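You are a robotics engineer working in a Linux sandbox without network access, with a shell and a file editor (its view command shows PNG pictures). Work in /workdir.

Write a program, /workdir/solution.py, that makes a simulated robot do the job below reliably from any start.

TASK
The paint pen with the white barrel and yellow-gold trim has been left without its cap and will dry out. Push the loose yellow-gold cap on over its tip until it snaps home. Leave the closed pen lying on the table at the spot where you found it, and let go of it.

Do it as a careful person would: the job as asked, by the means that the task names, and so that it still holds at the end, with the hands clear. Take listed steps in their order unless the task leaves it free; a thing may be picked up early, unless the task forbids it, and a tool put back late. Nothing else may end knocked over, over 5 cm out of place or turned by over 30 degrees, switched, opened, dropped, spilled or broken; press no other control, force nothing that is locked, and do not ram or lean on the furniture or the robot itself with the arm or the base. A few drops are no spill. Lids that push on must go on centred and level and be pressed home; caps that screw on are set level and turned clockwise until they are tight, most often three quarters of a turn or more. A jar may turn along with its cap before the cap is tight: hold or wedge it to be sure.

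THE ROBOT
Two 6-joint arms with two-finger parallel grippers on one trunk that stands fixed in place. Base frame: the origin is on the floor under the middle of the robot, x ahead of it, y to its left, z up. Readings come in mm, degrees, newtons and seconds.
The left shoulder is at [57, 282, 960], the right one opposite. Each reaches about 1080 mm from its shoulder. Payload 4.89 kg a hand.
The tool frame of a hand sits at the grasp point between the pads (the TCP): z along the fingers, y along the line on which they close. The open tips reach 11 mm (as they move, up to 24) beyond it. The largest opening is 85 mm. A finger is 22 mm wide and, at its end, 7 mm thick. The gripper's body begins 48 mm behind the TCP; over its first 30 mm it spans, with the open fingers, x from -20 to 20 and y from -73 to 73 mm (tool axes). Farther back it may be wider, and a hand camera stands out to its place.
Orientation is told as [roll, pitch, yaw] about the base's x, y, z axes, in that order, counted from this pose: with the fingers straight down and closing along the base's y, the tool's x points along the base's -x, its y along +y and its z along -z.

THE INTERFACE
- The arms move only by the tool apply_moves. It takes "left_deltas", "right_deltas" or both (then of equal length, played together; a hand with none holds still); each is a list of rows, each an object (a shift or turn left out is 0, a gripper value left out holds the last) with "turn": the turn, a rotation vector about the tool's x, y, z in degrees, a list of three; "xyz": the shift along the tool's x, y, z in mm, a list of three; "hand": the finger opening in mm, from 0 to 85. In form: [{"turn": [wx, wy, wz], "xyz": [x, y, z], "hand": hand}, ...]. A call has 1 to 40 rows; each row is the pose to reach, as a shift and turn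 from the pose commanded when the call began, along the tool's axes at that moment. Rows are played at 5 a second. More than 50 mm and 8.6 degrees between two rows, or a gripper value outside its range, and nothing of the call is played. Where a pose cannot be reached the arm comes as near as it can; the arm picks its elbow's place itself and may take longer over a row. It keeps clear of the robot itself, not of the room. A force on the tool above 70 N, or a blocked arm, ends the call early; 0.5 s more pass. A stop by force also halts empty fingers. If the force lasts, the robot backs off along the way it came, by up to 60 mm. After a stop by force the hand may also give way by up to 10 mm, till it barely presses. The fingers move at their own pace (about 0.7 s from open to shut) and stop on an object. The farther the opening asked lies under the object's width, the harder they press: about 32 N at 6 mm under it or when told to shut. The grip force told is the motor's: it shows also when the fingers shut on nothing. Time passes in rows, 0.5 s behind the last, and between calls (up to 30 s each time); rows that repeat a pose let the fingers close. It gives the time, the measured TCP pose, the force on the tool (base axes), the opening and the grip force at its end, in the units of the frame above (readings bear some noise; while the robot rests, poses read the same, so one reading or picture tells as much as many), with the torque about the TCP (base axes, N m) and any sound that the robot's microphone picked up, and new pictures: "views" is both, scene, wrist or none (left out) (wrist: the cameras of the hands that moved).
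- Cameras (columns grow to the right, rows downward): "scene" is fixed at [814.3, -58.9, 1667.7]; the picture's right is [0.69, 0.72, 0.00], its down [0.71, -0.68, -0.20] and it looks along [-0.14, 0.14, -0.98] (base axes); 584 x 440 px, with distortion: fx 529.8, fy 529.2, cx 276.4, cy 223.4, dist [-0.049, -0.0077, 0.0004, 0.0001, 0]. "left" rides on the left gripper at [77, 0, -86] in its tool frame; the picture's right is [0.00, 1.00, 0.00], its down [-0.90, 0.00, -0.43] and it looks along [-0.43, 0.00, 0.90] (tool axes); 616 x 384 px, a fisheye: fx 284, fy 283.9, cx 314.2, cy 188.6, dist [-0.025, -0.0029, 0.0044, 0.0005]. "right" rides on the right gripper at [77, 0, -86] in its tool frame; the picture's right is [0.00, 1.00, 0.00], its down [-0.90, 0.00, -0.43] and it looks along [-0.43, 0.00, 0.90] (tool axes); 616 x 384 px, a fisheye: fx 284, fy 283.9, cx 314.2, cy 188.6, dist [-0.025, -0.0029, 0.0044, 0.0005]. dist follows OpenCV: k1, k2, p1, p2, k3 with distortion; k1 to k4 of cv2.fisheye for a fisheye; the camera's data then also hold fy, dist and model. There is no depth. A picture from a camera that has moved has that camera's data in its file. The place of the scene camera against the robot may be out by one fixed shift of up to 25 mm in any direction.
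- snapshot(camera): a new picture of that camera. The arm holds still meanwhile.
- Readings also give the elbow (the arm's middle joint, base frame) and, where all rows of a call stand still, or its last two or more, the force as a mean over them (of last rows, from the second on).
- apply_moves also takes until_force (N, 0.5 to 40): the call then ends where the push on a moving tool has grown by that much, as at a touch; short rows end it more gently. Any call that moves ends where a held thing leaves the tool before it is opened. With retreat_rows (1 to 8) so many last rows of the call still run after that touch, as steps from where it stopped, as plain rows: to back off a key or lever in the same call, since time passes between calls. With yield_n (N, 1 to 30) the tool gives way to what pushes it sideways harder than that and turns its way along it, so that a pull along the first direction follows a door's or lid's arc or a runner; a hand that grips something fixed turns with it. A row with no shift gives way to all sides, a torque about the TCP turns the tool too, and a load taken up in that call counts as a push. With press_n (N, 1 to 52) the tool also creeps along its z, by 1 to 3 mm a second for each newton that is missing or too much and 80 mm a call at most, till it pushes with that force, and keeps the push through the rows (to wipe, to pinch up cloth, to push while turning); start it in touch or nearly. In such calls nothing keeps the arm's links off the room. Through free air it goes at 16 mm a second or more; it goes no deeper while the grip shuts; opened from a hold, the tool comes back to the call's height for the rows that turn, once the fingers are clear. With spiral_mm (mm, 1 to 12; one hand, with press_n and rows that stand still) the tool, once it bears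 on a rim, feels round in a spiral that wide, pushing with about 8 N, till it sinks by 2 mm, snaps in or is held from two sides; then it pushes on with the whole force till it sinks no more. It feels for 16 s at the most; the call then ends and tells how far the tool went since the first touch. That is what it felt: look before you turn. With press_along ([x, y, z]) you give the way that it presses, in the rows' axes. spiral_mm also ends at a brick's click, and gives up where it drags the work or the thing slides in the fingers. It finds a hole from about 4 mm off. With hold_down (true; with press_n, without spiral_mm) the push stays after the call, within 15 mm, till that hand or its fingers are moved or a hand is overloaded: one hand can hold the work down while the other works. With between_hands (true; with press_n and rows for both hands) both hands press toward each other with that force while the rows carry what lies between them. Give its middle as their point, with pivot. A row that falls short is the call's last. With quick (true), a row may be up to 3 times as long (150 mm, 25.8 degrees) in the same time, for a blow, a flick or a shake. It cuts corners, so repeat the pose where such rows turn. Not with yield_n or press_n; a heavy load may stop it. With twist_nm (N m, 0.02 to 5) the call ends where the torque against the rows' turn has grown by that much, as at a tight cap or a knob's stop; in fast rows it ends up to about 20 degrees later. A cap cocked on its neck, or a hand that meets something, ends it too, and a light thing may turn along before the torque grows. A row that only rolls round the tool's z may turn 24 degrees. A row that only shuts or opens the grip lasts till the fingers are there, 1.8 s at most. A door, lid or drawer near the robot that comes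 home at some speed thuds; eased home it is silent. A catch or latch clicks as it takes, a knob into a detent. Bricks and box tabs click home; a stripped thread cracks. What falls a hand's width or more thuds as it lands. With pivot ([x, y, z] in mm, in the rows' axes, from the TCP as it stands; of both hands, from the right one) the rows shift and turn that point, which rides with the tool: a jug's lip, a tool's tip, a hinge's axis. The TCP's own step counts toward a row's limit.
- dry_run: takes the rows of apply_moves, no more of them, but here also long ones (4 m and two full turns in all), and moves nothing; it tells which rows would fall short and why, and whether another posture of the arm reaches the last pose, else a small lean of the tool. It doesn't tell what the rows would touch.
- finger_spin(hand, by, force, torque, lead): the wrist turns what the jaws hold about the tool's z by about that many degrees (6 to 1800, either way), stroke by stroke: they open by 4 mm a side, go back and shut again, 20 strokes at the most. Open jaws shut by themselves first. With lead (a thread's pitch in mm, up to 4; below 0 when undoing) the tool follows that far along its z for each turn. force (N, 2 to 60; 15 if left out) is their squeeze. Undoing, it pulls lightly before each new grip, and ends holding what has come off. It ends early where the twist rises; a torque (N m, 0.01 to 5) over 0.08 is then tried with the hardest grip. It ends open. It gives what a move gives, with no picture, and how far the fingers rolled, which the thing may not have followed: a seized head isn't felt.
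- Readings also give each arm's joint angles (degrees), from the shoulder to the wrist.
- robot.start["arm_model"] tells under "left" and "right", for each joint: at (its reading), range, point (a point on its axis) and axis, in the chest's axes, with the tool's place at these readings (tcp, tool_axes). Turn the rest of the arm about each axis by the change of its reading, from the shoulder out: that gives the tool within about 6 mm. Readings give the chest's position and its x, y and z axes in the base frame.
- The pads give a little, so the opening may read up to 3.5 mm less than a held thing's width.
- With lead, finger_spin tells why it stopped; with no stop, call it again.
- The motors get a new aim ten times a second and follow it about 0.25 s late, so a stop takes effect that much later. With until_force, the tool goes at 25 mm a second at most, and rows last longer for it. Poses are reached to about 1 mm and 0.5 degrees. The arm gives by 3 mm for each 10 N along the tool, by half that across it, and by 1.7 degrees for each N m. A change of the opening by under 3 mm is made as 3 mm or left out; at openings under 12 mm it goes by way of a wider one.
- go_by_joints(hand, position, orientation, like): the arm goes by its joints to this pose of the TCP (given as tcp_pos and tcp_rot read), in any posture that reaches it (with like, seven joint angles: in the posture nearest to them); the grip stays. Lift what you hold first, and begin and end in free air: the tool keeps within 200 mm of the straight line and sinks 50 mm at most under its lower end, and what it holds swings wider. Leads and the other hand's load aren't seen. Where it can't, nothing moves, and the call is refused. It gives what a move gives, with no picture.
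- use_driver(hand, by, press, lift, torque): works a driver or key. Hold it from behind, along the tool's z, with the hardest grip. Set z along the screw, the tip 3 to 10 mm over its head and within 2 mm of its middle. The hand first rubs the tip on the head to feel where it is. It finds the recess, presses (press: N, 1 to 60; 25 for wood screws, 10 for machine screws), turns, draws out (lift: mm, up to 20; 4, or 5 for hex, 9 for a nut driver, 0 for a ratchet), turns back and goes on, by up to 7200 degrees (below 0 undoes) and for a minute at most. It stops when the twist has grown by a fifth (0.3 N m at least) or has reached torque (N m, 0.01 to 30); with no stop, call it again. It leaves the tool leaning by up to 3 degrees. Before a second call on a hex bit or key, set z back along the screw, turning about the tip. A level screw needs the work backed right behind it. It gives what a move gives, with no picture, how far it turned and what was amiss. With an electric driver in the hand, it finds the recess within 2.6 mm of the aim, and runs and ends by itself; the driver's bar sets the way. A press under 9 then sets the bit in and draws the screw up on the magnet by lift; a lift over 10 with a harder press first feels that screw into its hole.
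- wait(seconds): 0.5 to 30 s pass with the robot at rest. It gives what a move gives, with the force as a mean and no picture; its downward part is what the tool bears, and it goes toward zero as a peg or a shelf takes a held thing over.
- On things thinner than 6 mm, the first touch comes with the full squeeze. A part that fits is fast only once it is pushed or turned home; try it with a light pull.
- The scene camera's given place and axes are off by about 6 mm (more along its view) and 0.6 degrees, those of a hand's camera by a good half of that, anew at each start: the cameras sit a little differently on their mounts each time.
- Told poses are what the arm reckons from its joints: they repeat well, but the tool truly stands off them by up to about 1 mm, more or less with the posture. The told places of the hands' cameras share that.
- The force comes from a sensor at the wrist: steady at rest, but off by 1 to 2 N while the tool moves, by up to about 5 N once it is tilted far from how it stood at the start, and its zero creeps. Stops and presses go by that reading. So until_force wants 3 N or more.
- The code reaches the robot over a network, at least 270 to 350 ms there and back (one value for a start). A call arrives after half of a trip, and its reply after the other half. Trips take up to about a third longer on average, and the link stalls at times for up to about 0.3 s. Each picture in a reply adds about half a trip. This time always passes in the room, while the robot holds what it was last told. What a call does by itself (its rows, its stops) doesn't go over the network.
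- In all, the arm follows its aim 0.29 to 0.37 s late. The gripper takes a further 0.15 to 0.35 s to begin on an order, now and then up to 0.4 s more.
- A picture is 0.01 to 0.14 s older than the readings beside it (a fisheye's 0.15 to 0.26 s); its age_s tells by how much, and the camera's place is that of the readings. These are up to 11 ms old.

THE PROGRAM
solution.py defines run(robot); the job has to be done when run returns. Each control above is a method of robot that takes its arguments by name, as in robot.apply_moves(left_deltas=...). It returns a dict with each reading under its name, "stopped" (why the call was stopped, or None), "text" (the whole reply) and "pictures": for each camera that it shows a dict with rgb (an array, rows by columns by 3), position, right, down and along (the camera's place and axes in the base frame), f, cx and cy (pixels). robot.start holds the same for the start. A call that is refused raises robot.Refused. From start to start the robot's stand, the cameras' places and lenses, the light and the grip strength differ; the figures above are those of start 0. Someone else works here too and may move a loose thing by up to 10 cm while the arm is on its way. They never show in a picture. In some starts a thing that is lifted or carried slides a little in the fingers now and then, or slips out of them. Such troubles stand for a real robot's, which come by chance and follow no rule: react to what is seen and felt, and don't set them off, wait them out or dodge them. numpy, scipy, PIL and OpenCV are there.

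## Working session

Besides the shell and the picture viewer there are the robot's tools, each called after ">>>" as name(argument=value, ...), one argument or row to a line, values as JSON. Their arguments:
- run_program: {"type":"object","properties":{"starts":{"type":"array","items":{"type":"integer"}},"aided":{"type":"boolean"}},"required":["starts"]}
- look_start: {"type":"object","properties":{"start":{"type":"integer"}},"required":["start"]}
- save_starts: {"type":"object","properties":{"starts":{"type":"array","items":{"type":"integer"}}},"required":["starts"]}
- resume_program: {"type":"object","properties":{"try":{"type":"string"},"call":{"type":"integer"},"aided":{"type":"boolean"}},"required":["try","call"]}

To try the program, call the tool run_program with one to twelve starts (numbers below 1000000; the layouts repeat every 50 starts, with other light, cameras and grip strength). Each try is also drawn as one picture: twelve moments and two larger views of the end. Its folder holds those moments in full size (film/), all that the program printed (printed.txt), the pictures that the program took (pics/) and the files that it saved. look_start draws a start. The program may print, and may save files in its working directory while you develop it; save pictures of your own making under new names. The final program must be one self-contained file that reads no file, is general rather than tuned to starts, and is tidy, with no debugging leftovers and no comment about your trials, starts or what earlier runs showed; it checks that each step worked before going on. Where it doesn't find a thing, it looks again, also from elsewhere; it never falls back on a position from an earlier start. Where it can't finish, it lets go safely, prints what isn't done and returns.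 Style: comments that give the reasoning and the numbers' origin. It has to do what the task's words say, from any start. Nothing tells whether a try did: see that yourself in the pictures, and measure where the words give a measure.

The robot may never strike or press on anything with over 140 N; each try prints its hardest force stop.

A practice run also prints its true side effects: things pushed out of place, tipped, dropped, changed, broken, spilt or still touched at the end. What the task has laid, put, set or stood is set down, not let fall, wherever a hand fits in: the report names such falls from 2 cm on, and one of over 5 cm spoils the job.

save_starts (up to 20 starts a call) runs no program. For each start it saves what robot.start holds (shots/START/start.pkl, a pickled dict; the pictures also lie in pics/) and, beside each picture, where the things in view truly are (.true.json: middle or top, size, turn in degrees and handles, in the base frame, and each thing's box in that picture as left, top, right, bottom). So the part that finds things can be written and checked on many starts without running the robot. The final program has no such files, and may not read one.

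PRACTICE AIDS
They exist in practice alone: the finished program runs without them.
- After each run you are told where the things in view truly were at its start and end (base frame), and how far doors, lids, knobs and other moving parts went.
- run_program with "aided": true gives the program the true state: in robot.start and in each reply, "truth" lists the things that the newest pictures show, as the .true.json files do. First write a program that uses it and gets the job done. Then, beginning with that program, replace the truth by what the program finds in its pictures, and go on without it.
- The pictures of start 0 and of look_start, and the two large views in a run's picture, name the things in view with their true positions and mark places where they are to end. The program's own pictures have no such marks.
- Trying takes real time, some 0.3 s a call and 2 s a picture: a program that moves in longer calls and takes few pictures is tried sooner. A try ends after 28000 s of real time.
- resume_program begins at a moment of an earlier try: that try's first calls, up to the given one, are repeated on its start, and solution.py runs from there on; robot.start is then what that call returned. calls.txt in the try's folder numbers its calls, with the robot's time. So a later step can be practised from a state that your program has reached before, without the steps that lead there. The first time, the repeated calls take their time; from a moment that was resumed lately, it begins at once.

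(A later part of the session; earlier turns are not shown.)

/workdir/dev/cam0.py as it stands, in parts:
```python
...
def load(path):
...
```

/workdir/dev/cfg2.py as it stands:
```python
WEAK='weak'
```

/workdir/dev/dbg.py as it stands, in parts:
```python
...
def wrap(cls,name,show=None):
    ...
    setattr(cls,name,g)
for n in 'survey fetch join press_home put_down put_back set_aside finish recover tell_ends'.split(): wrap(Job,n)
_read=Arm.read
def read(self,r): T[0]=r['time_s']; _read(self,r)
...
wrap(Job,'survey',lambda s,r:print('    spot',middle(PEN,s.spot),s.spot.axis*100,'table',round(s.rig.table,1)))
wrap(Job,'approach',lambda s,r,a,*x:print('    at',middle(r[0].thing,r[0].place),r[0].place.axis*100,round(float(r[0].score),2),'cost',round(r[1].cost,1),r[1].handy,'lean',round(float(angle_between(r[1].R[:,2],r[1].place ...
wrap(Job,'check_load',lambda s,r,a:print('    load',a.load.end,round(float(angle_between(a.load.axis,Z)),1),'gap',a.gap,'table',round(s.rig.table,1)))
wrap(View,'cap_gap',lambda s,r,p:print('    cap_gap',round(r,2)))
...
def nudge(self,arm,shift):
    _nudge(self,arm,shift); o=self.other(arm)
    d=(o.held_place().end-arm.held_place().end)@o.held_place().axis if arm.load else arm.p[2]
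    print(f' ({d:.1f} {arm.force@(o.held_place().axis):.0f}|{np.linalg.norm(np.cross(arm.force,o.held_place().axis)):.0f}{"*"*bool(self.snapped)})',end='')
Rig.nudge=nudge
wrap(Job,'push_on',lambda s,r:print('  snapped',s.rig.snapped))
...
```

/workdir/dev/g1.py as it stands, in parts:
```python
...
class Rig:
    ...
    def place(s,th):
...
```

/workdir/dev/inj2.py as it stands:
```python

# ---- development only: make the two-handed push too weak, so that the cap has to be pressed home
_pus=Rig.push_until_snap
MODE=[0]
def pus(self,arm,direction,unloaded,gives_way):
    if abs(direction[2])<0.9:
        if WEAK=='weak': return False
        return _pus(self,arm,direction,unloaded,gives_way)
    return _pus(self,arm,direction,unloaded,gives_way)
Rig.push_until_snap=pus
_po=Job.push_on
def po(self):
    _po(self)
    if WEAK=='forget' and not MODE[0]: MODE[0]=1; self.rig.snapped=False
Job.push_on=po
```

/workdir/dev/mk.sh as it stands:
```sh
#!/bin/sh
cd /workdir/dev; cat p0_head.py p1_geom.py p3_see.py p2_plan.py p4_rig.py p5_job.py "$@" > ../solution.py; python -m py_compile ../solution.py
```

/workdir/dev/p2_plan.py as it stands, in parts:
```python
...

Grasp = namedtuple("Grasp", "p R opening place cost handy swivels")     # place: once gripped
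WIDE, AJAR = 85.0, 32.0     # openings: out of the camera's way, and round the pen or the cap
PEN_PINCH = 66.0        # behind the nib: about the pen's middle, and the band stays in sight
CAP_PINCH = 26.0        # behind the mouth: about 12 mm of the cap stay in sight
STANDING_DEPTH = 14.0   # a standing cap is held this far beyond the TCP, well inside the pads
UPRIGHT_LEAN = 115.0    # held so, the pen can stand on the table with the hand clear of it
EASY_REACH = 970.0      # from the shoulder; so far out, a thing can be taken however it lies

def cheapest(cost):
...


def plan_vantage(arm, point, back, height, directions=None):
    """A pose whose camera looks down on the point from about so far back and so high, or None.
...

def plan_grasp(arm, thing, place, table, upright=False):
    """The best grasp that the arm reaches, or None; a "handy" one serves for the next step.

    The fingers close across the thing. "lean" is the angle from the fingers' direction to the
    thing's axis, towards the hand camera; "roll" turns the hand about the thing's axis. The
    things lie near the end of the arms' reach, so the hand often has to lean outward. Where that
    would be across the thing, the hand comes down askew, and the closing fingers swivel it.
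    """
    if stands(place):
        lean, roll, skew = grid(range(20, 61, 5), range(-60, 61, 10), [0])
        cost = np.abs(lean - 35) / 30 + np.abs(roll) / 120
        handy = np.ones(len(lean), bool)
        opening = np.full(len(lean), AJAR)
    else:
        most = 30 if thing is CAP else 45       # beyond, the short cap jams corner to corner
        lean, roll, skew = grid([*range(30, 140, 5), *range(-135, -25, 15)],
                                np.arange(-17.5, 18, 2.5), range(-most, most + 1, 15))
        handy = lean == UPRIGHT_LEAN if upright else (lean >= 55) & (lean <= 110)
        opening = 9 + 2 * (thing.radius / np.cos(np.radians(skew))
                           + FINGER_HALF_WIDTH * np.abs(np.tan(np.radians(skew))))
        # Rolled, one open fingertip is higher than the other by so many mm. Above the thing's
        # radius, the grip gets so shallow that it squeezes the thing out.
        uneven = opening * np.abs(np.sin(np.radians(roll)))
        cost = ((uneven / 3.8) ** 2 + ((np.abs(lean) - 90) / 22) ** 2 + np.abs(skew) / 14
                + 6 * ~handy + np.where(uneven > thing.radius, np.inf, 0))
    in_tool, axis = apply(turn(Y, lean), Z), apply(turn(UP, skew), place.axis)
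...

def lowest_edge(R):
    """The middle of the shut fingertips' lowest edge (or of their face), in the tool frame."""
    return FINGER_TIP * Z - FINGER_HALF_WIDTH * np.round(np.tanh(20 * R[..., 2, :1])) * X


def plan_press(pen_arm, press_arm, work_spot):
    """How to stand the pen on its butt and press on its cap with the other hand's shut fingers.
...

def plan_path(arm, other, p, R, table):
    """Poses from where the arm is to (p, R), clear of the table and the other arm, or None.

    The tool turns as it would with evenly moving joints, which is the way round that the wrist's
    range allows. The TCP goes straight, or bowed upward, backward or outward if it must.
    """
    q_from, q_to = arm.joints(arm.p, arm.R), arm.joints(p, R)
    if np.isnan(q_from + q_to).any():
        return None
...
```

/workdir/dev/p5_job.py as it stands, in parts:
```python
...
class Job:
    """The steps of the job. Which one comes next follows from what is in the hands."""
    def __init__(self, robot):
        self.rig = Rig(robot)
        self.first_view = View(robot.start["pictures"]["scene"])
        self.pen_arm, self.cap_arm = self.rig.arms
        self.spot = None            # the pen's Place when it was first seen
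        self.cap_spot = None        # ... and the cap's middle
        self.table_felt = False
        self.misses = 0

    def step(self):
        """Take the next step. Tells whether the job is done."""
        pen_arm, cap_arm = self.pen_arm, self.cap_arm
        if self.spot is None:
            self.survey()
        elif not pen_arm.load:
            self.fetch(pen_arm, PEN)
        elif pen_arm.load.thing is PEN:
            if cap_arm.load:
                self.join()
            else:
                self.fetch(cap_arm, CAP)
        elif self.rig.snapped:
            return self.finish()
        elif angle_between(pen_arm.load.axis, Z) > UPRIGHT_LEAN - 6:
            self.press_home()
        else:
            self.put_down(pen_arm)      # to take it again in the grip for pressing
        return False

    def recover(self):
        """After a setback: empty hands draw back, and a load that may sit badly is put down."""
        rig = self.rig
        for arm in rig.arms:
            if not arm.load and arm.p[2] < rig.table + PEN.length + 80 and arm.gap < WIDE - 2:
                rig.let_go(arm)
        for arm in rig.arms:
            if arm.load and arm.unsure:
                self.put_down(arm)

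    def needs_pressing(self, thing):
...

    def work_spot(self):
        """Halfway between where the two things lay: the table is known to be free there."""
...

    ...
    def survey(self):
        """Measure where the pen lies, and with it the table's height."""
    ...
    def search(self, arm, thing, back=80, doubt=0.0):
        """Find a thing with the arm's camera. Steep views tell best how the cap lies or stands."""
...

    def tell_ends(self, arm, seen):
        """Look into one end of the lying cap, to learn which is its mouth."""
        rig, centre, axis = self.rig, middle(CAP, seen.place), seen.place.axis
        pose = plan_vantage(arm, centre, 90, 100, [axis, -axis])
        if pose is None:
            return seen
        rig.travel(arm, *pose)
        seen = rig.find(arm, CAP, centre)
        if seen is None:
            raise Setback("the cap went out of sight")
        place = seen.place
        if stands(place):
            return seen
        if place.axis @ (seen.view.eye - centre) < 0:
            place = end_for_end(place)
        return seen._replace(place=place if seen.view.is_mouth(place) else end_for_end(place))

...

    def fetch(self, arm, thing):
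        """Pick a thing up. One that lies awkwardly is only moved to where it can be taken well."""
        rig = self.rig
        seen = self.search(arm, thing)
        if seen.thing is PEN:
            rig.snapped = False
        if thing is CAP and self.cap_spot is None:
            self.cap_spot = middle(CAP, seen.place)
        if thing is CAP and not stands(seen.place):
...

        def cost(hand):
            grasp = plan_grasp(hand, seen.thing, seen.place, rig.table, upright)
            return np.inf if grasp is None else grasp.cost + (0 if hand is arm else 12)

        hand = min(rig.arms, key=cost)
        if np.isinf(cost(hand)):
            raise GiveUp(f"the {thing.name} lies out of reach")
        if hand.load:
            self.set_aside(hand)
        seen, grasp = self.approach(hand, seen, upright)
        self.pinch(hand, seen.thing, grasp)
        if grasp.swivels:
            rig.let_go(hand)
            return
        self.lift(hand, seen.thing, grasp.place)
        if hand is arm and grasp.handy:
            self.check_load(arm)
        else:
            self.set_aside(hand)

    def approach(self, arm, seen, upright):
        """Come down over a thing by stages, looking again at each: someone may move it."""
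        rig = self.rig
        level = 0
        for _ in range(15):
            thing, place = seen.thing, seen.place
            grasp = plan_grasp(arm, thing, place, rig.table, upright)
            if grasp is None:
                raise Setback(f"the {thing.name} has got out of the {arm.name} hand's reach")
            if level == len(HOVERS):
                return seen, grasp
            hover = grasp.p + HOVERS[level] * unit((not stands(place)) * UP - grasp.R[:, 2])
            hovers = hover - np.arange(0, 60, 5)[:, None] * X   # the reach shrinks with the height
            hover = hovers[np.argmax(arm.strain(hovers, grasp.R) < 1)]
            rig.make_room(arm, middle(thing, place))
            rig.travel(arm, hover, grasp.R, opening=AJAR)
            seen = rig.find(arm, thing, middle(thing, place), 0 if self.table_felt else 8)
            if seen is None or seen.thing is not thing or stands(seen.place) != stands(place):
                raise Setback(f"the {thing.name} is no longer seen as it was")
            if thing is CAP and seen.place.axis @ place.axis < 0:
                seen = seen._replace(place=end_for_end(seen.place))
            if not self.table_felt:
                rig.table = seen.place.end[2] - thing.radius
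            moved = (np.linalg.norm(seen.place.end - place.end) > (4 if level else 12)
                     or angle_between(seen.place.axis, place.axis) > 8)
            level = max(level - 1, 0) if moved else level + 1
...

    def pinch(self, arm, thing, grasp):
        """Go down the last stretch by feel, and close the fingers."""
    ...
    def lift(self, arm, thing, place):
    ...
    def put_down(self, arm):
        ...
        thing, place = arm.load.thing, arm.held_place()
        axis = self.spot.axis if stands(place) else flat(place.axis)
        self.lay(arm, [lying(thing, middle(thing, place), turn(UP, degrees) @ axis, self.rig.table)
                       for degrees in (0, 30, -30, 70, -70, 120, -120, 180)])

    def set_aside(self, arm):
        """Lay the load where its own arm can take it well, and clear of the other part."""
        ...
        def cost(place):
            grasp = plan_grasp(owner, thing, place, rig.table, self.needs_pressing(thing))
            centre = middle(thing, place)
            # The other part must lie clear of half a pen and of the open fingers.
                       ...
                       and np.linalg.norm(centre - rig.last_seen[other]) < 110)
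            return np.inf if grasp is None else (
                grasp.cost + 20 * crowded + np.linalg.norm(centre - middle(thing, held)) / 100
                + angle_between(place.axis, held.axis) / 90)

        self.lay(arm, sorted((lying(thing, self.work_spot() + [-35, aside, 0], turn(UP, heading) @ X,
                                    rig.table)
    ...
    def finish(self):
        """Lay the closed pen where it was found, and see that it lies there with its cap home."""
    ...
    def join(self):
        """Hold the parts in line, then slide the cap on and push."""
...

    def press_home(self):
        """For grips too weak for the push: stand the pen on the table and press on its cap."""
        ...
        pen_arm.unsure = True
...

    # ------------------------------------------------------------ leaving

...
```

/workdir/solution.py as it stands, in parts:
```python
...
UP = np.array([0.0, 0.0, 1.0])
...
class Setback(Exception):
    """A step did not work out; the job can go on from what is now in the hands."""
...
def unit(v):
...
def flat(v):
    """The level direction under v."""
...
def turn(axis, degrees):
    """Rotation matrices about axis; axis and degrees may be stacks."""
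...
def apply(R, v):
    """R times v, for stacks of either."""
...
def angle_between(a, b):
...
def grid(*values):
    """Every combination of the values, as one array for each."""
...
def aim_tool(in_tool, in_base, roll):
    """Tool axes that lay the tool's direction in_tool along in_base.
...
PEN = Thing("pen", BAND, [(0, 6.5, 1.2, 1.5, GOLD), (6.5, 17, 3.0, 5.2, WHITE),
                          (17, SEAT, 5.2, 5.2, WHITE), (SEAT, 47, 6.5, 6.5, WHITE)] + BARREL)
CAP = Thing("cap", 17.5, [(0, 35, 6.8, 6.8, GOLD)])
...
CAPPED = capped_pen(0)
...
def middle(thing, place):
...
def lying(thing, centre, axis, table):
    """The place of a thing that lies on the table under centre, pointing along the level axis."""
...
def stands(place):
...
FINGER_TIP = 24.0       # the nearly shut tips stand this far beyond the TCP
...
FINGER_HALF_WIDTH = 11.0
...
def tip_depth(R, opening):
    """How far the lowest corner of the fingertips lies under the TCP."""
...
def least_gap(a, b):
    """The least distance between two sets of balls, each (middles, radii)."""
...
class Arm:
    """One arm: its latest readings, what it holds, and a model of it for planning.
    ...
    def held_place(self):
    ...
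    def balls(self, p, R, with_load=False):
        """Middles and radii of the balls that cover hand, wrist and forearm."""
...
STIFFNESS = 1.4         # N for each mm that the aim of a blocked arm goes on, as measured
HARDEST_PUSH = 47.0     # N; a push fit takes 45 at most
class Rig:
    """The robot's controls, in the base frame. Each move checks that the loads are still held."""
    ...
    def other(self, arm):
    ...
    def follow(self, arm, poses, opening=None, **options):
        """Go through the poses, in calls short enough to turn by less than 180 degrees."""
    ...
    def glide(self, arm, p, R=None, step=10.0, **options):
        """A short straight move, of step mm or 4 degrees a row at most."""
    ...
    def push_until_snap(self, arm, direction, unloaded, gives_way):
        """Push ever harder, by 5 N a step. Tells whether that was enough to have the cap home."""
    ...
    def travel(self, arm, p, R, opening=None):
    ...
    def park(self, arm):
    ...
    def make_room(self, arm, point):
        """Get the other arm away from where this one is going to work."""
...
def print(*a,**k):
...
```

>>> run_program(
  starts=[20,21,23,24,25,26,27,28,29,30,31,32],
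  aided=true,
)

```text
start 20: the program ran to its end; ended at 95 s after 51 calls; force stops 0; side effects: gold marker was pushed out of place; gold marker is still touched; gold marker/cap is still touched; picture: runs/016_start20/film.png
truly, at the start (base frame, mm): paint pen middle [871.0, 113.0, 766.0], turned -1.0 degrees; pen cap middle [880.0, -99.0, 777.0], turned -90.0 degrees
truly, at the end (base frame, mm): paint pen middle [942.0, 55.0, 795.0], turned -37.0 degrees; pen cap middle [917.0, 8.0, 801.0], turned 146.0 degrees; brayer roller middle [1050.0, -15.0, 775.0], turned to 0.3 degrees (shut 0.0, open 360.0); brayer middle [1045.0, -81.0, 771.0], turned 86.0 degrees; gear stamp middle [1165.0, -5.0, 773.0], turned -86.0 degrees; clock stamp middle [1160.0, -80.0, 773.0], turned -97.0 degrees; canvas panel middle [1090.0, -270.0, 762.0], turned -90.0 degrees; sepia ink pad lid middle [1274.0, -35.0, 776.0], turned to -0.0 degrees (shut 0.0, open 170.0); sepia ink pad middle [1277.0, -35.0, 767.0], turned -90.0 degrees; craft mat middle [1203.0, 360.0, 760.0], its own corners [[1000.0, 612.0, 760.0], [1000.0, 108.0, 760.0], [1406.0, 108.0, 760.0], [1406.0, 612.0, 760.0]], 100% lying open; journal page middle [1199.0, 368.0, 761.0], its own corners [[1070.0, 459.0, 761.0], [1081.0, 277.0, 761.0], [1323.0, 286.0, 761.0], [1320.0, 469.0, 761.0]], 100% lying open; plywood tag middle [1295.0, -165.0, 761.0], turned -93.0 degrees; paint bottle middle [1323.0, 204.0, 805.0], turned -23.0 degrees; paint bottle middle [1331.0, 238.0, 805.0], turned -13.0 degrees
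truly, parts that move: brayer roller turns from 0 (shut) to 360 (open) degrees: 0.3 at the start, 0.3 to 0.3 on the way, 0.3 at the end; sepia ink pad lid turns from 0 (shut) to 170 (open) degrees: -0 at the start, -0 to -0 on the way, -0 at the end
GRIP {'left': 27.5, 'right': 27.6}
 (26.0 6|5) (26.1 10|5) (26.1 14|6) (27.2 18|7*) (27.0 22|7*) (27.5 27|8*) (27.7 30|9*) (31.5 30|9*)

start 21: the program ran to its end; ended at 247 s after 123 calls; force stops 0; side effects: gold marker was pushed out of place; gold marker is still touched; gold marker/cap is still touched; picture: runs/016_start21/film.png
truly, at the start (base frame, mm): paint pen middle [871.0, 163.0, 766.0], turned -1.0 degrees; pen cap middle [880.0, -49.0, 777.0], turned -90.0 degrees; canvas panel middle [1090.0, -220.0, 762.0], turned -90.0 degrees
truly, at the end (base frame, mm): paint pen middle [841.0, 91.0, 793.0], turned -122.0 degrees; pen cap middle [877.0, 52.0, 800.0], turned 125.0 degrees; brayer roller middle [1050.0, 35.0, 775.0], turned to 0.3 degrees (shut 0.0, open 360.0); brayer middle [1045.0, -31.0, 771.0], turned 86.0 degrees; gear stamp middle [1165.0, 45.0, 773.0], turned -86.0 degrees; clock stamp middle [1160.0, -30.0, 773.0], turned -97.0 degrees; canvas panel middle [1090.0, -220.0, 762.0], turned -90.0 degrees; sepia ink pad lid middle [1274.0, 15.0, 776.0], turned to -0.0 degrees (shut 0.0, open 170.0); sepia ink pad middle [1277.0, 15.0, 767.0], turned -90.0 degrees
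truly, parts that move: brayer roller turns from 0 (shut) to 360 (open) degrees: 0.3 at the start, 0.3 to 0.3 on the way, 0.3 at the end; sepia ink pad lid turns from 0 (shut) to 170 (open) degrees: -0 at the start, -0 to -0 on the way, -0 at the end; heat tool switch slides from 0 (shut) to 12 (open) mm: 0 at the start, 0 to 0 on the way, 0 at the end
Setback: the cap slipped out of the fingers.
Setback: the pen slipped out of the fingers.
Setback: the pen slipped out of the fingers.
GRIP {'left': 36.2, 'right': 35.5}
 (25.9 4|1) (25.6 8|1) (25.8 12|2) (25.9 16|3) (26.1 21|3) (27.0 25|4*) (27.3 29|5*) (30.4 29|4*)

start 23: the program ran to its end; ended at 95 s after 52 calls; force stops 0; side effects: gold marker was pushed out of place; gold marker is still touched; gold marker/cap is still touched; picture: runs/016_start23/film.png
truly, at the start (base frame, mm): paint pen middle [921.0, 113.0, 766.0], turned -1.0 degrees
truly, at the end (base frame, mm): paint pen middle [970.0, 55.0, 794.0], turned -36.0 degrees; pen cap middle [947.0, 7.0, 800.0], turned 147.0 degrees; brayer roller middle [1100.0, -15.0, 775.0], turned to 0.3 degrees (shut 0.0, open 360.0); brayer middle [1095.0, -82.0, 771.0], turned 86.0 degrees; gear stamp middle [1215.0, -5.0, 773.0], turned -86.0 degrees; clock stamp middle [1210.0, -80.0, 773.0], turned -97.0 degrees; canvas panel middle [1140.0, -270.0, 762.0], turned -90.0 degrees; sepia ink pad lid middle [1324.0, -35.0, 776.0], turned to -0.0 degrees (shut 0.0, open 170.0); sepia ink pad middle [1327.0, -35.0, 767.0], turned -90.0 degrees; craft mat middle [1253.0, 360.0, 760.0], its own corners [[1050.0, 612.0, 760.0], [1050.0, 108.0, 760.0], [1456.0, 108.0, 760.0], [1456.0, 612.0, 760.0]], 100% lying open; journal page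 middle [1249.0, 368.0, 761.0], its own corners [[1120.0, 459.0, 761.0], [1131.0, 277.0, 761.0], [1373.0, 286.0, 761.0], [1370.0, 469.0, 761.0]], 100% lying open; plywood tag middle [1345.0, -165.0, 761.0], turned -93.0 degrees; paint bottle middle [1373.0, 204.0, 805.0], turned -23.0 degrees
truly, parts that move: brayer roller turns from 0 (shut) to 360 (open) degrees: 0.3 at the start, 0.3 to 0.3 on the way, 0.3 at the end; sepia ink pad lid turns from 0 (shut) to 170 (open) degrees: -0 at the start, -0 to -0 on the way, -0 at the end
GRIP {'left': 34.4, 'right': 34.1}
 (25.8 5|3) (25.9 10|4) (26.0 14|5) (27.2 18|5*) (27.2 21|7*) (27.3 25|8*) (27.1 29|8*) (27.9 32|9*) (31.7 33|8*)

start 24: the program ran to its end; ended at 97 s after 52 calls; force stops 0; side effects: gold marker was pushed out of place; gold marker is still touched; gold marker/cap is still touched; picture: runs/016_start24/film.png
truly, at the start (base frame, mm): paint pen middle [921.0, 63.0, 766.0], turned -1.0 degrees
truly, at the end (base frame, mm): paint pen middle [938.0, 9.0, 793.0], turned -23.0 degrees; pen cap middle [926.0, -43.0, 799.0], turned 160.0 degrees; brayer roller middle [1100.0, -65.0, 775.0], turned to 0.3 degrees (shut 0.0, open 360.0); brayer middle [1095.0, -131.0, 771.0], turned 86.0 degrees; gear stamp middle [1215.0, -55.0, 773.0], turned -86.0 degrees; clock stamp middle [1210.0, -130.0, 773.0], turned -97.0 degrees; canvas panel middle [1140.0, -320.0, 762.0], turned -90.0 degrees; sepia ink pad lid middle [1324.0, -85.0, 776.0], turned to -0.0 degrees (shut 0.0, open 170.0); sepia ink pad middle [1327.0, -85.0, 767.0], turned -90.0 degrees; craft mat middle [1253.0, 310.0, 760.0], its own corners [[1050.0, 563.0, 760.0], [1050.0, 58.0, 760.0], [1456.0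, 58.0, 760.0], [1456.0, 562.0, 760.0]], 100% lying open; plywood tag middle [1345.0, -215.0, 761.0], turned -93.0 degrees
truly, parts that move: brayer roller turns from 0 (shut) to 360 (open) degrees: 0.3 at the start, 0.3 to 0.3 on the way, 0.3 at the end; sepia ink pad lid turns from 0 (shut) to 170 (open) degrees: -0 at the start, -0 to -0 on the way, -0 at the end; heat tool switch slides from 0 (shut) to 12 (open) mm: 0 at the start, 0 to 0 on the way, 0 at the end
GRIP {'left': 36.8, 'right': 36.5}
 (25.6 5|2) (25.7 9|1) (26.0 13|1) (26.9 16|2*) (26.9 20|1*) (26.7 23|1*) (27.1 26|1*) (27.1 30|2*) (30.6 31|2*)

start 25: the program ran to its end; ended at 104 s after 54 calls; force stops 0; side effects: gold marker was pushed out of place; gold marker is still touched; gold marker/cap is still touched; picture: runs/016_start25/film.png
truly, at the start (base frame, mm): paint pen middle [871.0, 163.0, 766.0], turned -1.0 degrees; pen cap middle [880.0, -49.0, 777.0], turned -90.0 degrees
truly, at the end (base frame, mm): paint pen middle [889.0, 106.0, 795.0], turned -176.0 degrees; pen cap middle [877.0, 54.0, 800.0], turned 161.0 degrees; brayer roller middle [1050.0, 35.0, 775.0], turned to 0.3 degrees (shut 0.0, open 360.0); brayer middle [1045.0, -31.0, 771.0], turned 86.0 degrees; gear stamp middle [1165.0, 45.0, 773.0], turned -86.0 degrees; clock stamp middle [1160.0, -30.0, 773.0], turned -97.0 degrees; canvas panel middle [1090.0, -220.0, 762.0], turned -90.0 degrees; sepia ink pad lid middle [1274.0, 15.0, 776.0], turned to -0.0 degrees (shut 0.0, open 170.0); sepia ink pad middle [1277.0, 15.0, 767.0], turned -90.0 degrees; plywood tag middle [1295.0, -115.0, 761.0], turned -93.0 degrees; craft mat middle [1203.0, 410.0, 760.0], its own corners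 [[1000.0, 662.0, 760.0], [1000.0, 158.0, 760.0], [1406.0, 158.0, 760.0], [1406.0, 662.0, 760.0]], 100% lying open
truly, parts that move: brayer roller turns from 0 (shut) to 360 (open) degrees: 0.3 at the start, 0.3 to 0.3 on the way, 0.3 at the end; sepia ink pad lid turns from 0 (shut) to 170 (open) degrees: -0 at the start, -0 to -0 on the way, -0 at the end; teal paint flip lid turns from 0 (shut) to 160 (open) degrees: -0 at the start, -0 to -0 on the way, -0 at the end; white paint flip lid turns from 0 (shut) to 160 (open) degrees: -0 at the start, -0 to -0 on the way, -0 at the end; heat tool switch slides from 0 (shut) to 12 (open) mm: 0 at the start, 0 to 0 on the way, 0 at the end
GRIP {'left': 26.5, 'right': 27.0}
 (25.5 4|1) (25.7 7|1) (25.8 12|3) (25.9 16|3) (26.8 18|5*) (27.8 22|4*) (31.1 22|4*)

start 26: the program ran to its end; ended at 106 s after 60 calls; force stops 0; side effects: gold marker was pushed out of place; gold marker is still touched; gold marker/cap is still touched; picture: runs/016_start26/film.png
truly, at the start (base frame, mm): paint pen middle [971.0, 113.0, 766.0], turned -1.0 degrees
truly, at the end (base frame, mm): paint pen middle [980.0, 57.0, 795.0], turned -152.0 degrees; pen cap middle [956.0, 9.0, 801.0], turned 146.0 degrees; brayer roller middle [1150.0, -15.0, 775.0], turned to 0.3 degrees (shut 0.0, open 360.0); brayer middle [1145.0, -82.0, 771.0], turned 86.0 degrees; gear stamp middle [1265.0, -5.0, 773.0], turned -86.0 degrees; clock stamp middle [1260.0, -80.0, 773.0], turned -97.0 degrees; canvas panel middle [1190.0, -270.0, 762.0], turned -90.0 degrees; sepia ink pad lid middle [1374.0, -35.0, 776.0], turned to -0.0 degrees (shut 0.0, open 170.0); sepia ink pad middle [1377.0, -35.0, 767.0], turned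 -90.0 degrees; craft mat middle [1303.0, 360.0, 760.0], its own corners [[1100.0, 612.0, 760.0], [1100.0, 108.0, 760.0], [1506.0, 108.0, 760.0], [1506.0, 612.0, 760.0]], 100% lying open
truly, parts that move: brayer roller turns from 0 (shut) to 360 (open) degrees: 0.3 at the start, 0.3 to 0.3 on the way, 0.3 at the end; sepia ink pad lid turns from 0 (shut) to 170 (open) degrees: -0 at the start, -0 to -0 on the way, -0 at the end
GRIP {'left': 41.9, 'right': 41.9}
 (25.4 9|1) (25.8 13|3) (25.6 17|4) (25.9 20|5) (25.9 25|6) (26.9 28|7*) (27.0 32|8*) (27.1 36|9*) (28.9 38|8*) (31.4 40|8*)

start 27: the program ran to its end; ended at 95 s after 52 calls; force stops 0; side effects: gold marker was pushed out of place; gold marker is still touched; gold marker/cap is still touched; picture: runs/016_start27/film.png
truly, at the start (base frame, mm): paint pen middle [921.0, 113.0, 766.0], turned -1.0 degrees
truly, at the end (base frame, mm): paint pen middle [973.0, 57.0, 796.0], turned -34.0 degrees; pen cap middle [949.0, 9.0, 801.0], turned 148.0 degrees; brayer roller middle [1100.0, -15.0, 775.0], turned to 0.3 degrees (shut 0.0, open 360.0); brayer middle [1095.0, -82.0, 771.0], turned 86.0 degrees; gear stamp middle [1215.0, -5.0, 773.0], turned -86.0 degrees; clock stamp middle [1210.0, -80.0, 773.0], turned -97.0 degrees; canvas panel middle [1140.0, -270.0, 762.0], turned -90.0 degrees; sepia ink pad lid middle [1324.0, -35.0, 776.0], turned to -0.0 degrees (shut 0.0, open 170.0); sepia ink pad middle [1327.0, -35.0, 767.0], turned -90.0 degrees; craft mat middle [1253.0, 360.0, 760.0], its own corners [[1050.0, 612.0, 760.0], [1050.0, 108.0, 760.0], [1456.0, 108.0, 760.0], [1456.0, 612.0, 760.0]], 100% lying open; journal page middle [1249.0, 368.0,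 761.0], its own corners [[1120.0, 459.0, 761.0], [1131.0, 277.0, 761.0], [1373.0, 286.0, 761.0], [1370.0, 469.0, 761.0]], 100% lying open; plywood tag middle [1345.0, -165.0, 761.0], turned -93.0 degrees; paint bottle middle [1373.0, 204.0, 805.0], turned -23.0 degrees
truly, parts that move: brayer roller turns from 0 (shut) to 360 (open) degrees: 0.3 at the start, 0.3 to 0.3 on the way, 0.3 at the end; sepia ink pad lid turns from 0 (shut) to 170 (open) degrees: -0 at the start, -0 to -0 on the way, -0 at the end; heat tool switch slides from 0 (shut) to 12 (open) mm: 0 at the start, 0 to 0 on the way, 0 at the end
GRIP {'left': 36.7, 'right': 36.9}
 (25.6 5|3) (25.8 9|2) (25.7 12|4) (25.7 17|5) (26.8 21|5*) (27.0 25|7*) (27.1 29|7*) (27.2 32|7*) (30.9 32|6*)

start 28: the program ran to its end; ended at 103 s after 54 calls; force stops 0; side effects: gold marker was pushed out of place; gold marker is still touched; gold marker/cap is still touched; picture: runs/016_start28/film.png
truly, at the start (base frame, mm): paint pen middle [921.0, 63.0, 766.0], turned -1.0 degrees; pen cap middle [930.0, -149.0, 777.0], turned -90.0 degrees
truly, at the end (base frame, mm): paint pen middle [941.0, 14.0, 794.0], turned -22.0 degrees; pen cap middle [929.0, -38.0, 801.0], turned 161.0 degrees; brayer roller middle [1100.0, -65.0, 775.0], turned to 0.3 degrees (shut 0.0, open 360.0); brayer middle [1095.0, -132.0, 771.0], turned 86.0 degrees; gear stamp middle [1215.0, -55.0, 773.0], turned -86.0 degrees; clock stamp middle [1210.0, -130.0, 773.0], turned -97.0 degrees; canvas panel middle [1140.0, -320.0, 762.0], turned -90.0 degrees; sepia ink pad lid middle [1324.0, -85.0, 776.0], turned to -0.0 degrees (shut 0.0, open 170.0); sepia ink pad middle [1327.0, -85.0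, 767.0], turned -90.0 degrees; craft mat middle [1253.0, 310.0, 760.0], its own corners [[1050.0, 562.0, 760.0], [1050.0, 58.0, 760.0], [1456.0, 58.0, 760.0], [1456.0, 562.0, 760.0]], 100% lying open; plywood tag middle [1345.0, -215.0, 761.0], turned -93.0 degrees; journal page middle [1249.0, 318.0, 761.0], its own corners [[1120.0, 409.0, 761.0], [1131.0, 227.0, 761.0], [1373.0, 236.0, 761.0], [1370.0, 419.0, 761.0]], 100% lying open
truly, parts that move: brayer roller turns from 0 (shut) to 360 (open) degrees: 0.3 at the start, 0.3 to 0.3 on the way, 0.3 at the end; sepia ink pad lid turns from 0 (shut) to 170 (open) degrees: -0 at the start, -0 to -0 on the way, -0 at the end; heat tool switch slides from 0 (shut) to 12 (open) mm: 0 at the start, 0 to 0 on the way, 0 at the end
GRIP {'left': 34.3, 'right': 33.6}
 (25.3 1|1) (25.6 5|1) (25.8 10|1) (25.8 13|1) (26.6 16|1*) (26.5 19|1*) (26.7 23|2*) (27.1 27|2*) (26.6 30|2*) (27.7 33|3*) (31.0 34|4*)

start 29: the program ran to its end; ended at 267 s after 138 calls; force stops 0; side effects: gold marker was pushed out of place; gold marker is still touched; gold marker/cap is still touched; picture: runs/016_start29/film.png
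truly, at the start (base frame, mm): paint pen middle [971.0, 113.0, 766.0], turned -1.0 degrees
truly, at the end (base frame, mm): paint pen middle [874.0, 18.0, 794.0], turned -118.0 degrees; pen cap middle [924.0, 3.0, 803.0], turned -107.0 degrees; brayer roller middle [1150.0, -15.0, 775.0], turned to 0.3 degrees (shut 0.0, open 360.0); brayer middle [1145.0, -82.0, 771.0], turned 86.0 degrees; gear stamp middle [1265.0, -5.0, 773.0], turned -86.0 degrees; clock stamp middle [1260.0, -80.0, 773.0], turned -97.0 degrees; canvas panel middle [1190.0, -270.0, 762.0], turned -90.0 degrees
truly, parts that move: brayer roller turns from 0 (shut) to 360 (open) degrees: 0.3 at the start, 0.3 to 0.3 on the way, 0.3 at the end; sepia ink pad lid turns from 0 (shut) to 170 (open) degrees: -0 at the start, -0 to -0 on the way, -0 at the end; heat tool switch slides from 0 (shut) to 12 (open) mm: 0 at the start, 0 to 0 on the way, 0 at the end
Setback: the pen slipped out of the fingers.
Setback: the cap slipped out of the fingers.
Setback: the cap slipped out of the fingers.
Setback: the pen slipped out of the fingers.
GRIP {'left': 30.6, 'right': 31.4}
 (25.3 8|6) (25.5 13|6) (25.6 19|7) (26.2 24|7) (29.0 25|6) (30.9 26|5)

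start 30: the program ran to its end; ended at 432 s after 224 calls; force stops 0; side effects: gold marker was pushed out of place; gold marker is still touched; gold marker/cap is still touched; picture: runs/016_start30/film.png
truly, at the start (base frame, mm): paint pen middle [921.0, 113.0, 766.0], turned -1.0 degrees
truly, at the end (base frame, mm): paint pen middle [924.0, 7.0, 823.0], turned 139.0 degrees; pen cap middle [927.0, 6.0, 876.0], turned 170.0 degrees; brayer roller middle [1100.0, -15.0, 775.0], turned to 0.3 degrees (shut 0.0, open 360.0); brayer middle [1095.0, -82.0, 771.0], turned 86.0 degrees; gear stamp middle [1215.0, -5.0, 773.0], turned -86.0 degrees; clock stamp middle [1210.0, -80.0, 773.0], turned -97.0 degrees; canvas panel middle [1140.0, -270.0, 762.0], turned -90.0 degrees; sepia ink pad lid middle [1324.0, -35.0, 776.0], turned to -0.0 degrees (shut 0.0, open 170.0); sepia ink pad middle [1327.0, -35.0, 767.0], turned -90.0 degrees
truly, parts that move: brayer roller turns from 0 (shut) to 360 (open) degrees: 0.3 at the start, 0.3 to 0.3 on the way, 0.3 at the end; sepia ink pad lid turns from 0 (shut) to 170 (open) degrees: -0 at the start, -0 to -0 on the way, -0 at the end; teal paint flip lid turns from 0 (shut) to 160 (open) degrees: -0 at the start, -0 to -0 on the way, -0 at the end; heat tool switch slides from 0 (shut) to 12 (open) mm: 0 at the start, 0 to 0 on the way, 0 at the end; white paint flip lid turns from 0 (shut) to 160 (open) degrees: -0 at the start, -0 to -0 on the way, -0 at the end
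Setback: the cap slipped out of the fingers.
Setback: the cap caught -1 mm onto the tip.
Setback: the cap slipped out of the fingers.
Setback: the cap slipped out of the fingers.
GRIP {'left': 34.5, 'right': 34.8}
 (25.4 6|2) (25.7 11|2) (25.8 16|2) (26.5 20|2) (27.1 23|2) (29.5 25|1)Setback: the pen slipped out of the fingers.
GRIP {'left': 35.5, 'right': 25.4}
 (921.0 6|1) (920.8 10|1) (920.7 15|1) (920.3 21|1) (920.1 24|1) (919.5 28|2*) (919.4 33|1*) (919.4 39|3*) (919.3 43|2*) (919.3 49|3*) (919.2 53|4*) (919.2 59|4*)

start 31: the program ran to its end; ended at 95 s after 51 calls; force stops 0; side effects: gold marker was pushed out of place; gold marker is still touched; gold marker/cap is still touched; picture: runs/016_start31/film.png
truly, at the start (base frame, mm): paint pen middle [921.0, 63.0, 766.0], turned -1.0 degrees
truly, at the end (base frame, mm): paint pen middle [941.0, 7.0, 793.0], turned -23.0 degrees; pen cap middle [928.0, -44.0, 800.0], turned 160.0 degrees; brayer roller middle [1100.0, -65.0, 775.0], turned to 0.3 degrees (shut 0.0, open 360.0); brayer middle [1095.0, -131.0, 771.0], turned 86.0 degrees; gear stamp middle [1215.0, -55.0, 773.0], turned -86.0 degrees; clock stamp middle [1210.0, -130.0, 773.0], turned -97.0 degrees; canvas panel middle [1140.0, -320.0, 762.0], turned -90.0 degrees; sepia ink pad lid middle [1324.0, -85.0, 776.0], turned to -0.0 degrees (shut 0.0, open 170.0); sepia ink pad middle [1327.0, -85.0, 767.0], turned -90.0 degrees; plywood tag middle [1345.0, -215.0, 761.0], turned -93.0 degrees; craft mat middle [1253.0, 310.0, 760.0], its own corners [[1050.0, 563.0, 760.0], [1050.0, 58.0, 760.0], [1456.0, 58.0, 760.0], [1456.0, 562.0, 760.0]], 100% lying open
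truly, parts that move: brayer roller turns from 0 (shut) to 360 (open) degrees: 0.3 at the start, 0.3 to 0.3 on the way, 0.3 at the end; sepia ink pad lid turns from 0 (shut) to 170 (open) degrees: -0 at the start, -0 to -0 on the way, -0 at the end; heat tool switch slides from 0 (shut) to 12 (open) mm: 0 at the start, 0 to 0 on the way, 0 at the end
GRIP {'left': 25.4, 'right': 25.9}
 (25.4 4|2) (25.8 8|3) (25.8 11|3) (26.5 15|4*) (26.6 19|3*) (26.5 23|4*) (29.4 24|4*) (33.9 23|5*)

start 32: the program ran to its end; ended at 95 s after 51 calls; force stops 0; side effects: gold marker was pushed out of place; gold marker is still touched; gold marker/cap is still touched; picture: runs/016_start32/film.png
truly, at the start (base frame, mm): paint pen middle [971.0, 113.0, 766.0], turned -1.0 degrees
truly, at the end (base frame, mm): paint pen middle [979.0, 56.0, 794.0], turned -34.0 degrees; pen cap middle [955.0, 8.0, 800.0], turned 146.0 degrees; brayer roller middle [1150.0, -15.0, 775.0], turned to 0.3 degrees (shut 0.0, open 360.0); brayer middle [1145.0, -82.0, 771.0], turned 86.0 degrees; gear stamp middle [1265.0, -5.0, 773.0], turned -86.0 degrees; clock stamp middle [1260.0, -80.0, 773.0], turned -97.0 degrees; canvas panel middle [1190.0, -270.0, 762.0], turned -90.0 degrees; sepia ink pad lid middle [1374.0, -35.0, 776.0], turned to -0.0 degrees (shut 0.0, open 170.0); sepia ink pad middle [1377.0, -35.0, 767.0], turned -90.0 degrees
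truly, parts that move: brayer roller turns from 0 (shut) to 360 (open) degrees: 0.3 at the start, 0.3 to 0.3 on the way, 0.3 at the end; sepia ink pad lid turns from 0 (shut) to 170 (open) degrees: -0 at the start, -0 to -0 on the way, -0 at the end
GRIP {'left': 32.1, 'right': 32.2}
 (25.6 6|1) (25.4 9|2) (25.6 14|4) (25.6 19|4) (26.6 21|4*) (27.0 25|5*) (29.7 26|5*) (33.5 26|5*)
```

```bash
cd /workdir/dev; python - <<'EOF'
p='p2_plan.py'; s=open(p).read()
a=s.index('def lowest_edge(R):'); b=s.index('def plan_path(')
s=s[:a]+'''def plan_press(arms, place, table):
    """How to press the lying pen end to end between the shut fingers of both hands, or None.

    Gives the cost and, for the butt and then for the cap's top, the arm, its pose (p, R) at the
    touch and the way that it presses. The hands lean away from each other. That keeps them apart,
    and lifts the fingertips' inner edge to the height of the pen's axis.
    """
    lean, roll = grid((-85, -80, -75, -70, 70, 75, 80, 85), range(-30, 31, 5))
    edge = FINGER_TIP * Z + FINGER_HALF_WIDTH * np.sign(lean)[:, None] * X
    ends, costs = [], []
    for back, inward in ((CAPPED.length, place.axis), (CAPPED.front, -place.axis)):
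        arm = max(arms, key=lambda arm: arm.side * inward[1])
        R = aim_tool(apply(turn(Y, lean), Z), inward + np.zeros_like(edge), roll)
        p = place.end - back * place.axis - apply(R, edge)
        off_axis = table + 1 + tip_depth(R, 0) - p[:, 2]
        p = p + off_axis[:, None] * UP
        strain = np.max([arm.strain(p + d * inward + up * UP, R)
                         for d, up in ((-25, 30), (35, 0))], axis=0)
        ends.append((arm, p, R, inward))
        costs.append(np.where(off_axis < 3, (off_axis / 1.5) ** 2 + np.abs(roll) / 20 + 2 * strain,
                              np.inf))
    cost = costs[0][:, None] + costs[1]
    pairs = np.unravel_index(np.argsort(cost, axis=None)[:300], cost.shape)
    clear = least_gap(*[arm.balls(p[k], R[k]) for (arm, p, R, _), k in zip(ends, pairs)]) > 25
    best = cheapest(np.where(clear, cost[pairs], np.inf))
    if best is None:
        return None
    return Press(cost[pairs][best], [(arm, p[k[best]], R[k[best]], inward)
                                     for (arm, p, R, inward), k in zip(ends, pairs)])


'''+s[b:]
s=s.replace('''UPRIGHT_LEAN = 115.0    # held so, the pen can stand on the table with the hand clear of it
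''','')
s=s.replace('''     # place: once gripped
''','''     # place: once gripped
Press = namedtuple("Press", "cost ends")
''')
s=s.replace("def plan_grasp(arm, thing, place, table, upright=False):","def plan_grasp(arm, thing, place, table):")
s=s.replace("handy = lean == UPRIGHT_LEAN if upright else (lean >= 55) & (lean <= 110)","handy = (lean >= 55) & (lean <= 110)")
open(p,'w').write(s)

p='p5_job.py'; s=open(p).read()
a=s.index('    def step(self):'); b=s.index('    def recover(self):')
s=s[:a]+'''    def step(self):
        """Take the next step. Tells whether the job is done."""
        rig, pen_arm, cap_arm = self.rig, self.pen_arm, self.cap_arm
        if self.spot is None:
            self.survey()
        elif not pen_arm.load:
            seen = self.search(pen_arm, PEN)
            rig.snapped = rig.snapped and seen.thing is CAPPED
            if not (self.needs_pressing(seen.thing) and self.press_home(seen.place)):
                self.fetch(pen_arm, seen)
        elif pen_arm.load.thing is CAPPED:
            if rig.snapped:
                return self.finish()
            self.set_aside(pen_arm)     # to where it can be pressed
        elif cap_arm.load:
            self.join()
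        else:
            self.fetch(cap_arm, self.find_cap())
        return False

'''+s[b:]
s=s.replace('''        self.misses = 0
''','''        self.misses = 0             # how often the cap has caught on the tip
        self.pressed_here = False   # whether a press was tried where the pen now lies
''')
a=s.index('    def tell_ends(self, arm, seen):'); b=s.index('        pose = plan_vantage(arm, centre, 90')
s=s[:a]+'''    def find_cap(self):
        """Find the cap. If it lies, look into one of its ends, to learn which is its mouth."""
        rig, arm = self.rig, self.cap_arm
        seen = self.search(arm, CAP)
        centre, axis = middle(CAP, seen.place), seen.place.axis
        if self.cap_spot is None:
            self.cap_spot = centre
        if stands(seen.place):
            return seen
'''+s[b:]
a=s.index('    def fetch(self, arm, thing):'); b=s.index('        def cost(hand):')
s=s[:a]+'''    def fetch(self, arm, seen):
        """Pick a thing up. One that lies awkwardly is only moved to where it can be taken well."""
        rig, thing = self.rig, seen.thing

'''+s[b:]
s=s.replace("plan_grasp(hand, seen.thing, seen.place, rig.table, upright)","plan_grasp(hand, thing, seen.place, rig.table)")
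s=s.replace('''        seen, grasp = self.approach(hand, seen, upright)
        self.pinch(hand, seen.thing, grasp)
''','''        grasp = self.approach(hand, seen)
        self.pinch(hand, thing, grasp)
''').replace("self.lift(hand, seen.thing, grasp.place)","self.lift(hand, thing, grasp.place)")
s=s.replace("def approach(self, arm, seen, upright):","def approach(self, arm, seen):").replace("plan_grasp(arm, thing, place, rig.table, upright)","plan_grasp(arm, thing, place, rig.table)").replace("return seen, grasp","return grasp")
s=s.replace('''            grasp = plan_grasp(owner, thing, place, rig.table, self.needs_pressing(thing))
''','''            plans = [plan_grasp(owner, thing, place, rig.table)]
            if self.needs_pressing(thing):
                plans.append(plan_press(rig.arms, place, rig.table))
''').replace('''            return np.inf if grasp is None else (
                grasp.cost + 20 * crowded + np.linalg.norm(centre - middle(thing, held)) / 100
                + angle_between(place.axis, held.axis) / 90)

''','''            return (sum(plan.cost if plan else np.inf for plan in plans) + 20 * crowded
                    + np.linalg.norm(centre - middle(thing, held)) / 100
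                    + angle_between(place.axis, held.axis) / 90)

        self.pressed_here = False
''')
a=s.index('    def press_home(self):'); b=s.index('    # ------------------------------------------------------------ leaving')
s=s[:a]+'''    def press_home(self, place):
        """Press the lying pen between both hands. Tells whether it lay so that this could be tried.

        A grip holds about as many newtons along the pen as it squeezes with, 22 to 40, and the
        snap can take more. Pressed from its ends, the pen needs no friction.
        """
        rig = self.rig
        plan = plan_press(rig.arms, place, rig.table)
        if (plan is None or self.pressed_here or any(arm.load for arm in rig.arms)
                or np.linalg.norm(middle(PEN, place) - self.work_spot()) > 130):
            return False
        self.pressed_here = True
        for (arm, p, R, inward), margin in zip(plan.ends, (10, 25)):    # the cap may stand off
            rig.make_room(arm, p) if arm is plan.ends[0][0] else None
            down = p - margin * inward
            rig.travel(arm, down + 30 * UP, R, opening=0)
            if (rig.glide(arm, down + 6 * UP, step=4, until_force=5)
                    or not rig.glide(arm, down - 9 * UP, step=1, until_force=3)):
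                raise Setback("the fingers did not get down beside the pen")
            rig.glide(arm, arm.p + UP)
        (stop, at_butt, _, axis), (pusher, at_top, _, _) = plan.ends
        rig.glide(stop, stop.p + 9 * axis, step=3)
        unloaded = pusher.force

        def overlap():
            """By how much the fingers have come closer than the closed pen is long."""
            return ((stop.p - at_butt) - (pusher.p - at_top)) @ axis

        if rig.glide(pusher, pusher.p - (5 - overlap()) * axis, step=2, until_force=5):
            rig.snapped = rig.push_until_snap(pusher, -axis, unloaded, lambda: overlap() > 5)
        rig.nudge(pusher, ((pusher.force - unloaded) @ axis / STIFFNESS + 3) * axis)
        for arm, _, _, inward in plan.ends:
            rig.follow(arm, [(arm.p - 8 * inward + up * UP, arm.R) for up in (0, 10, 30)])
        if not rig.snapped:
            raise Setback("the pen gave way under the press")
        return True

'''+s[b:]
s=s.replace('''            rig.make_room(arm, p) if arm is plan.ends[0][0] else None
''','')
s=s.replace('''        self.pressed_here = True
''','''        self.pressed_here = True
        for arm in rig.arms:
            rig.park(arm)
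''')
s=s.replace('''        axis = self.spot.axis if stands(place) else flat(place.axis)
''','''        axis = self.spot.axis if stands(place) else flat(place.axis)
''')
s=s.replace("if not arm.load and arm.p[2] < rig.table + PEN.length + 80 and arm.gap < WIDE - 2:","if not arm.load and arm.p[2] < rig.table + 150 and arm.gap < WIDE - 2:")
open(p,'w').write(s)

p='dbg.py'; s=open(p).read()
s=s.replace("finish recover tell_ends'","finish recover find_cap'")
a=s.index("wrap(Job,'approach'"); b=s.index("wrap(Job,'check_load'")
s=s[:a]+"wrap(Job,'approach',lambda s,r,a,seen:print('    at',middle(seen.thing,r.place),r.place.axis*100,'cost',round(r.cost,1),r.handy,'lean',round(float(angle_between(r.R[:,2],r.place.axis))),'roll',round(float(90-angle_between(r.R[:,1],UP))),'table',round(s.rig.table,1)))\n"+s[b:]
a=s.index("    d=(o.held_place()"); b=s.index("Rig.nudge=nudge")
s=s[:a]+'''    ax=o.held_place().axis if arm.load else unit(arm.p-o.p)
    d=(o.held_place().end-arm.held_place().end)@ax if arm.load else np.linalg.norm(arm.p-o.p)
    print(f' ({d:.1f} {arm.force@ax:.0f}|{np.linalg.norm(np.cross(arm.force,ax)):.0f}{"*"*bool(self.snapped)})' if arm.load else f' ({d:.1f} z{arm.p[2]:.1f},{o.p[2]:.1f} x{arm.p[0]-o.p[0]:.1f} {arm.force.round()}{"*"*bool(self.snapped)})',end='')
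'''+s[b:]
s+='''_pp=Job.press_home
def pp(self,place):
    pl=plan_press(self.rig.arms,place,self.rig.table)
    print('    press at',middle(PEN,place),place.axis*100,pl and (round(pl.cost,1),[(a.name,round(float(angle_between(R[:,2],i))),round(float(R[:,0]@i),1),round(float(90-angle_between(R[:,1],UP)))) for a,p,R,i in pl.ends]))
    return _pp(self,place)
Job.press_home=pp
'''
open(p,'w').write(s)
p='inj2.py'; open(p,'w').write('''

# ---- development only: make the two-handed push too weak, so that the cap has to be pressed home
_pus=Rig.push_until_snap
def pus(self,arm,direction,unloaded,gives_way):
    if arm.load: return False
    if WEAK=='hard':
        for _ in range(14):
            if (unloaded-arm.force)@direction>HARDEST_PUSH or gives_way(): break
            self.nudge(arm,5/STIFFNESS*direction)
    return _pus(self,arm,direction,unloaded,gives_way)
Rig.push_until_snap=pus
''')
EOF
echo "WEAK='hard'" > cfg2.py; ./mk.sh dbg.py cfg2.py inj2.py; cat > t28.py <<'EOF'
import sys,pickle,time; sys.path.insert(0,'/workdir')
from solution import *
st=pickle.load(open('/workdir/shots/0/start.pkl','rb'))
arms=[Arm(n,st) for n in ('left','right')]
for c in ((840,0),(840,100),(940,0),(940,100),(940,-100),(1000,0)):
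    out=[]
    t=time.time()
    for h in range(0,360,30):
        pl=plan_press(arms,lying(CAPPED,np.array([*c,0.]),turn(UP,h)@X,760),760)
        ok=pl and all(plan_path(a,arms[a is arms[0]],p-20*i+30*UP,R,760) for a,p,R,i in pl.ends)
        out.append('%4.1f%s'%(pl.cost,' ' if ok else '!') if pl else '  -  ')
    print(c,*out,round(time.time()-t,1))
EOF
python t28.py
```

```text
(840, 0)   -    1.2   0.4   0.0   0.3   1.1    -    1.1   0.3   0.0   0.4   1.2  0.2
(840, 100)   -    0.8   0.0   0.0   0.7   1.6    -    0.8   0.0   0.0   0.7   1.6  0.2
(940, 0)   -     -    1.5   1.4   1.5    -     -     -    1.5   1.4   1.5    -   0.2
(940, 100)   -     -    2.3   1.2   1.7    -     -     -    2.0   1.2   1.8    -   0.2
(940, -100)   -     -    1.8   1.2   2.0    -     -     -    1.7   1.2   2.3    -   0.2
(1000, 0)   -     -     -    3.0    -     -     -     -     -    3.0    -     -   0.1
```

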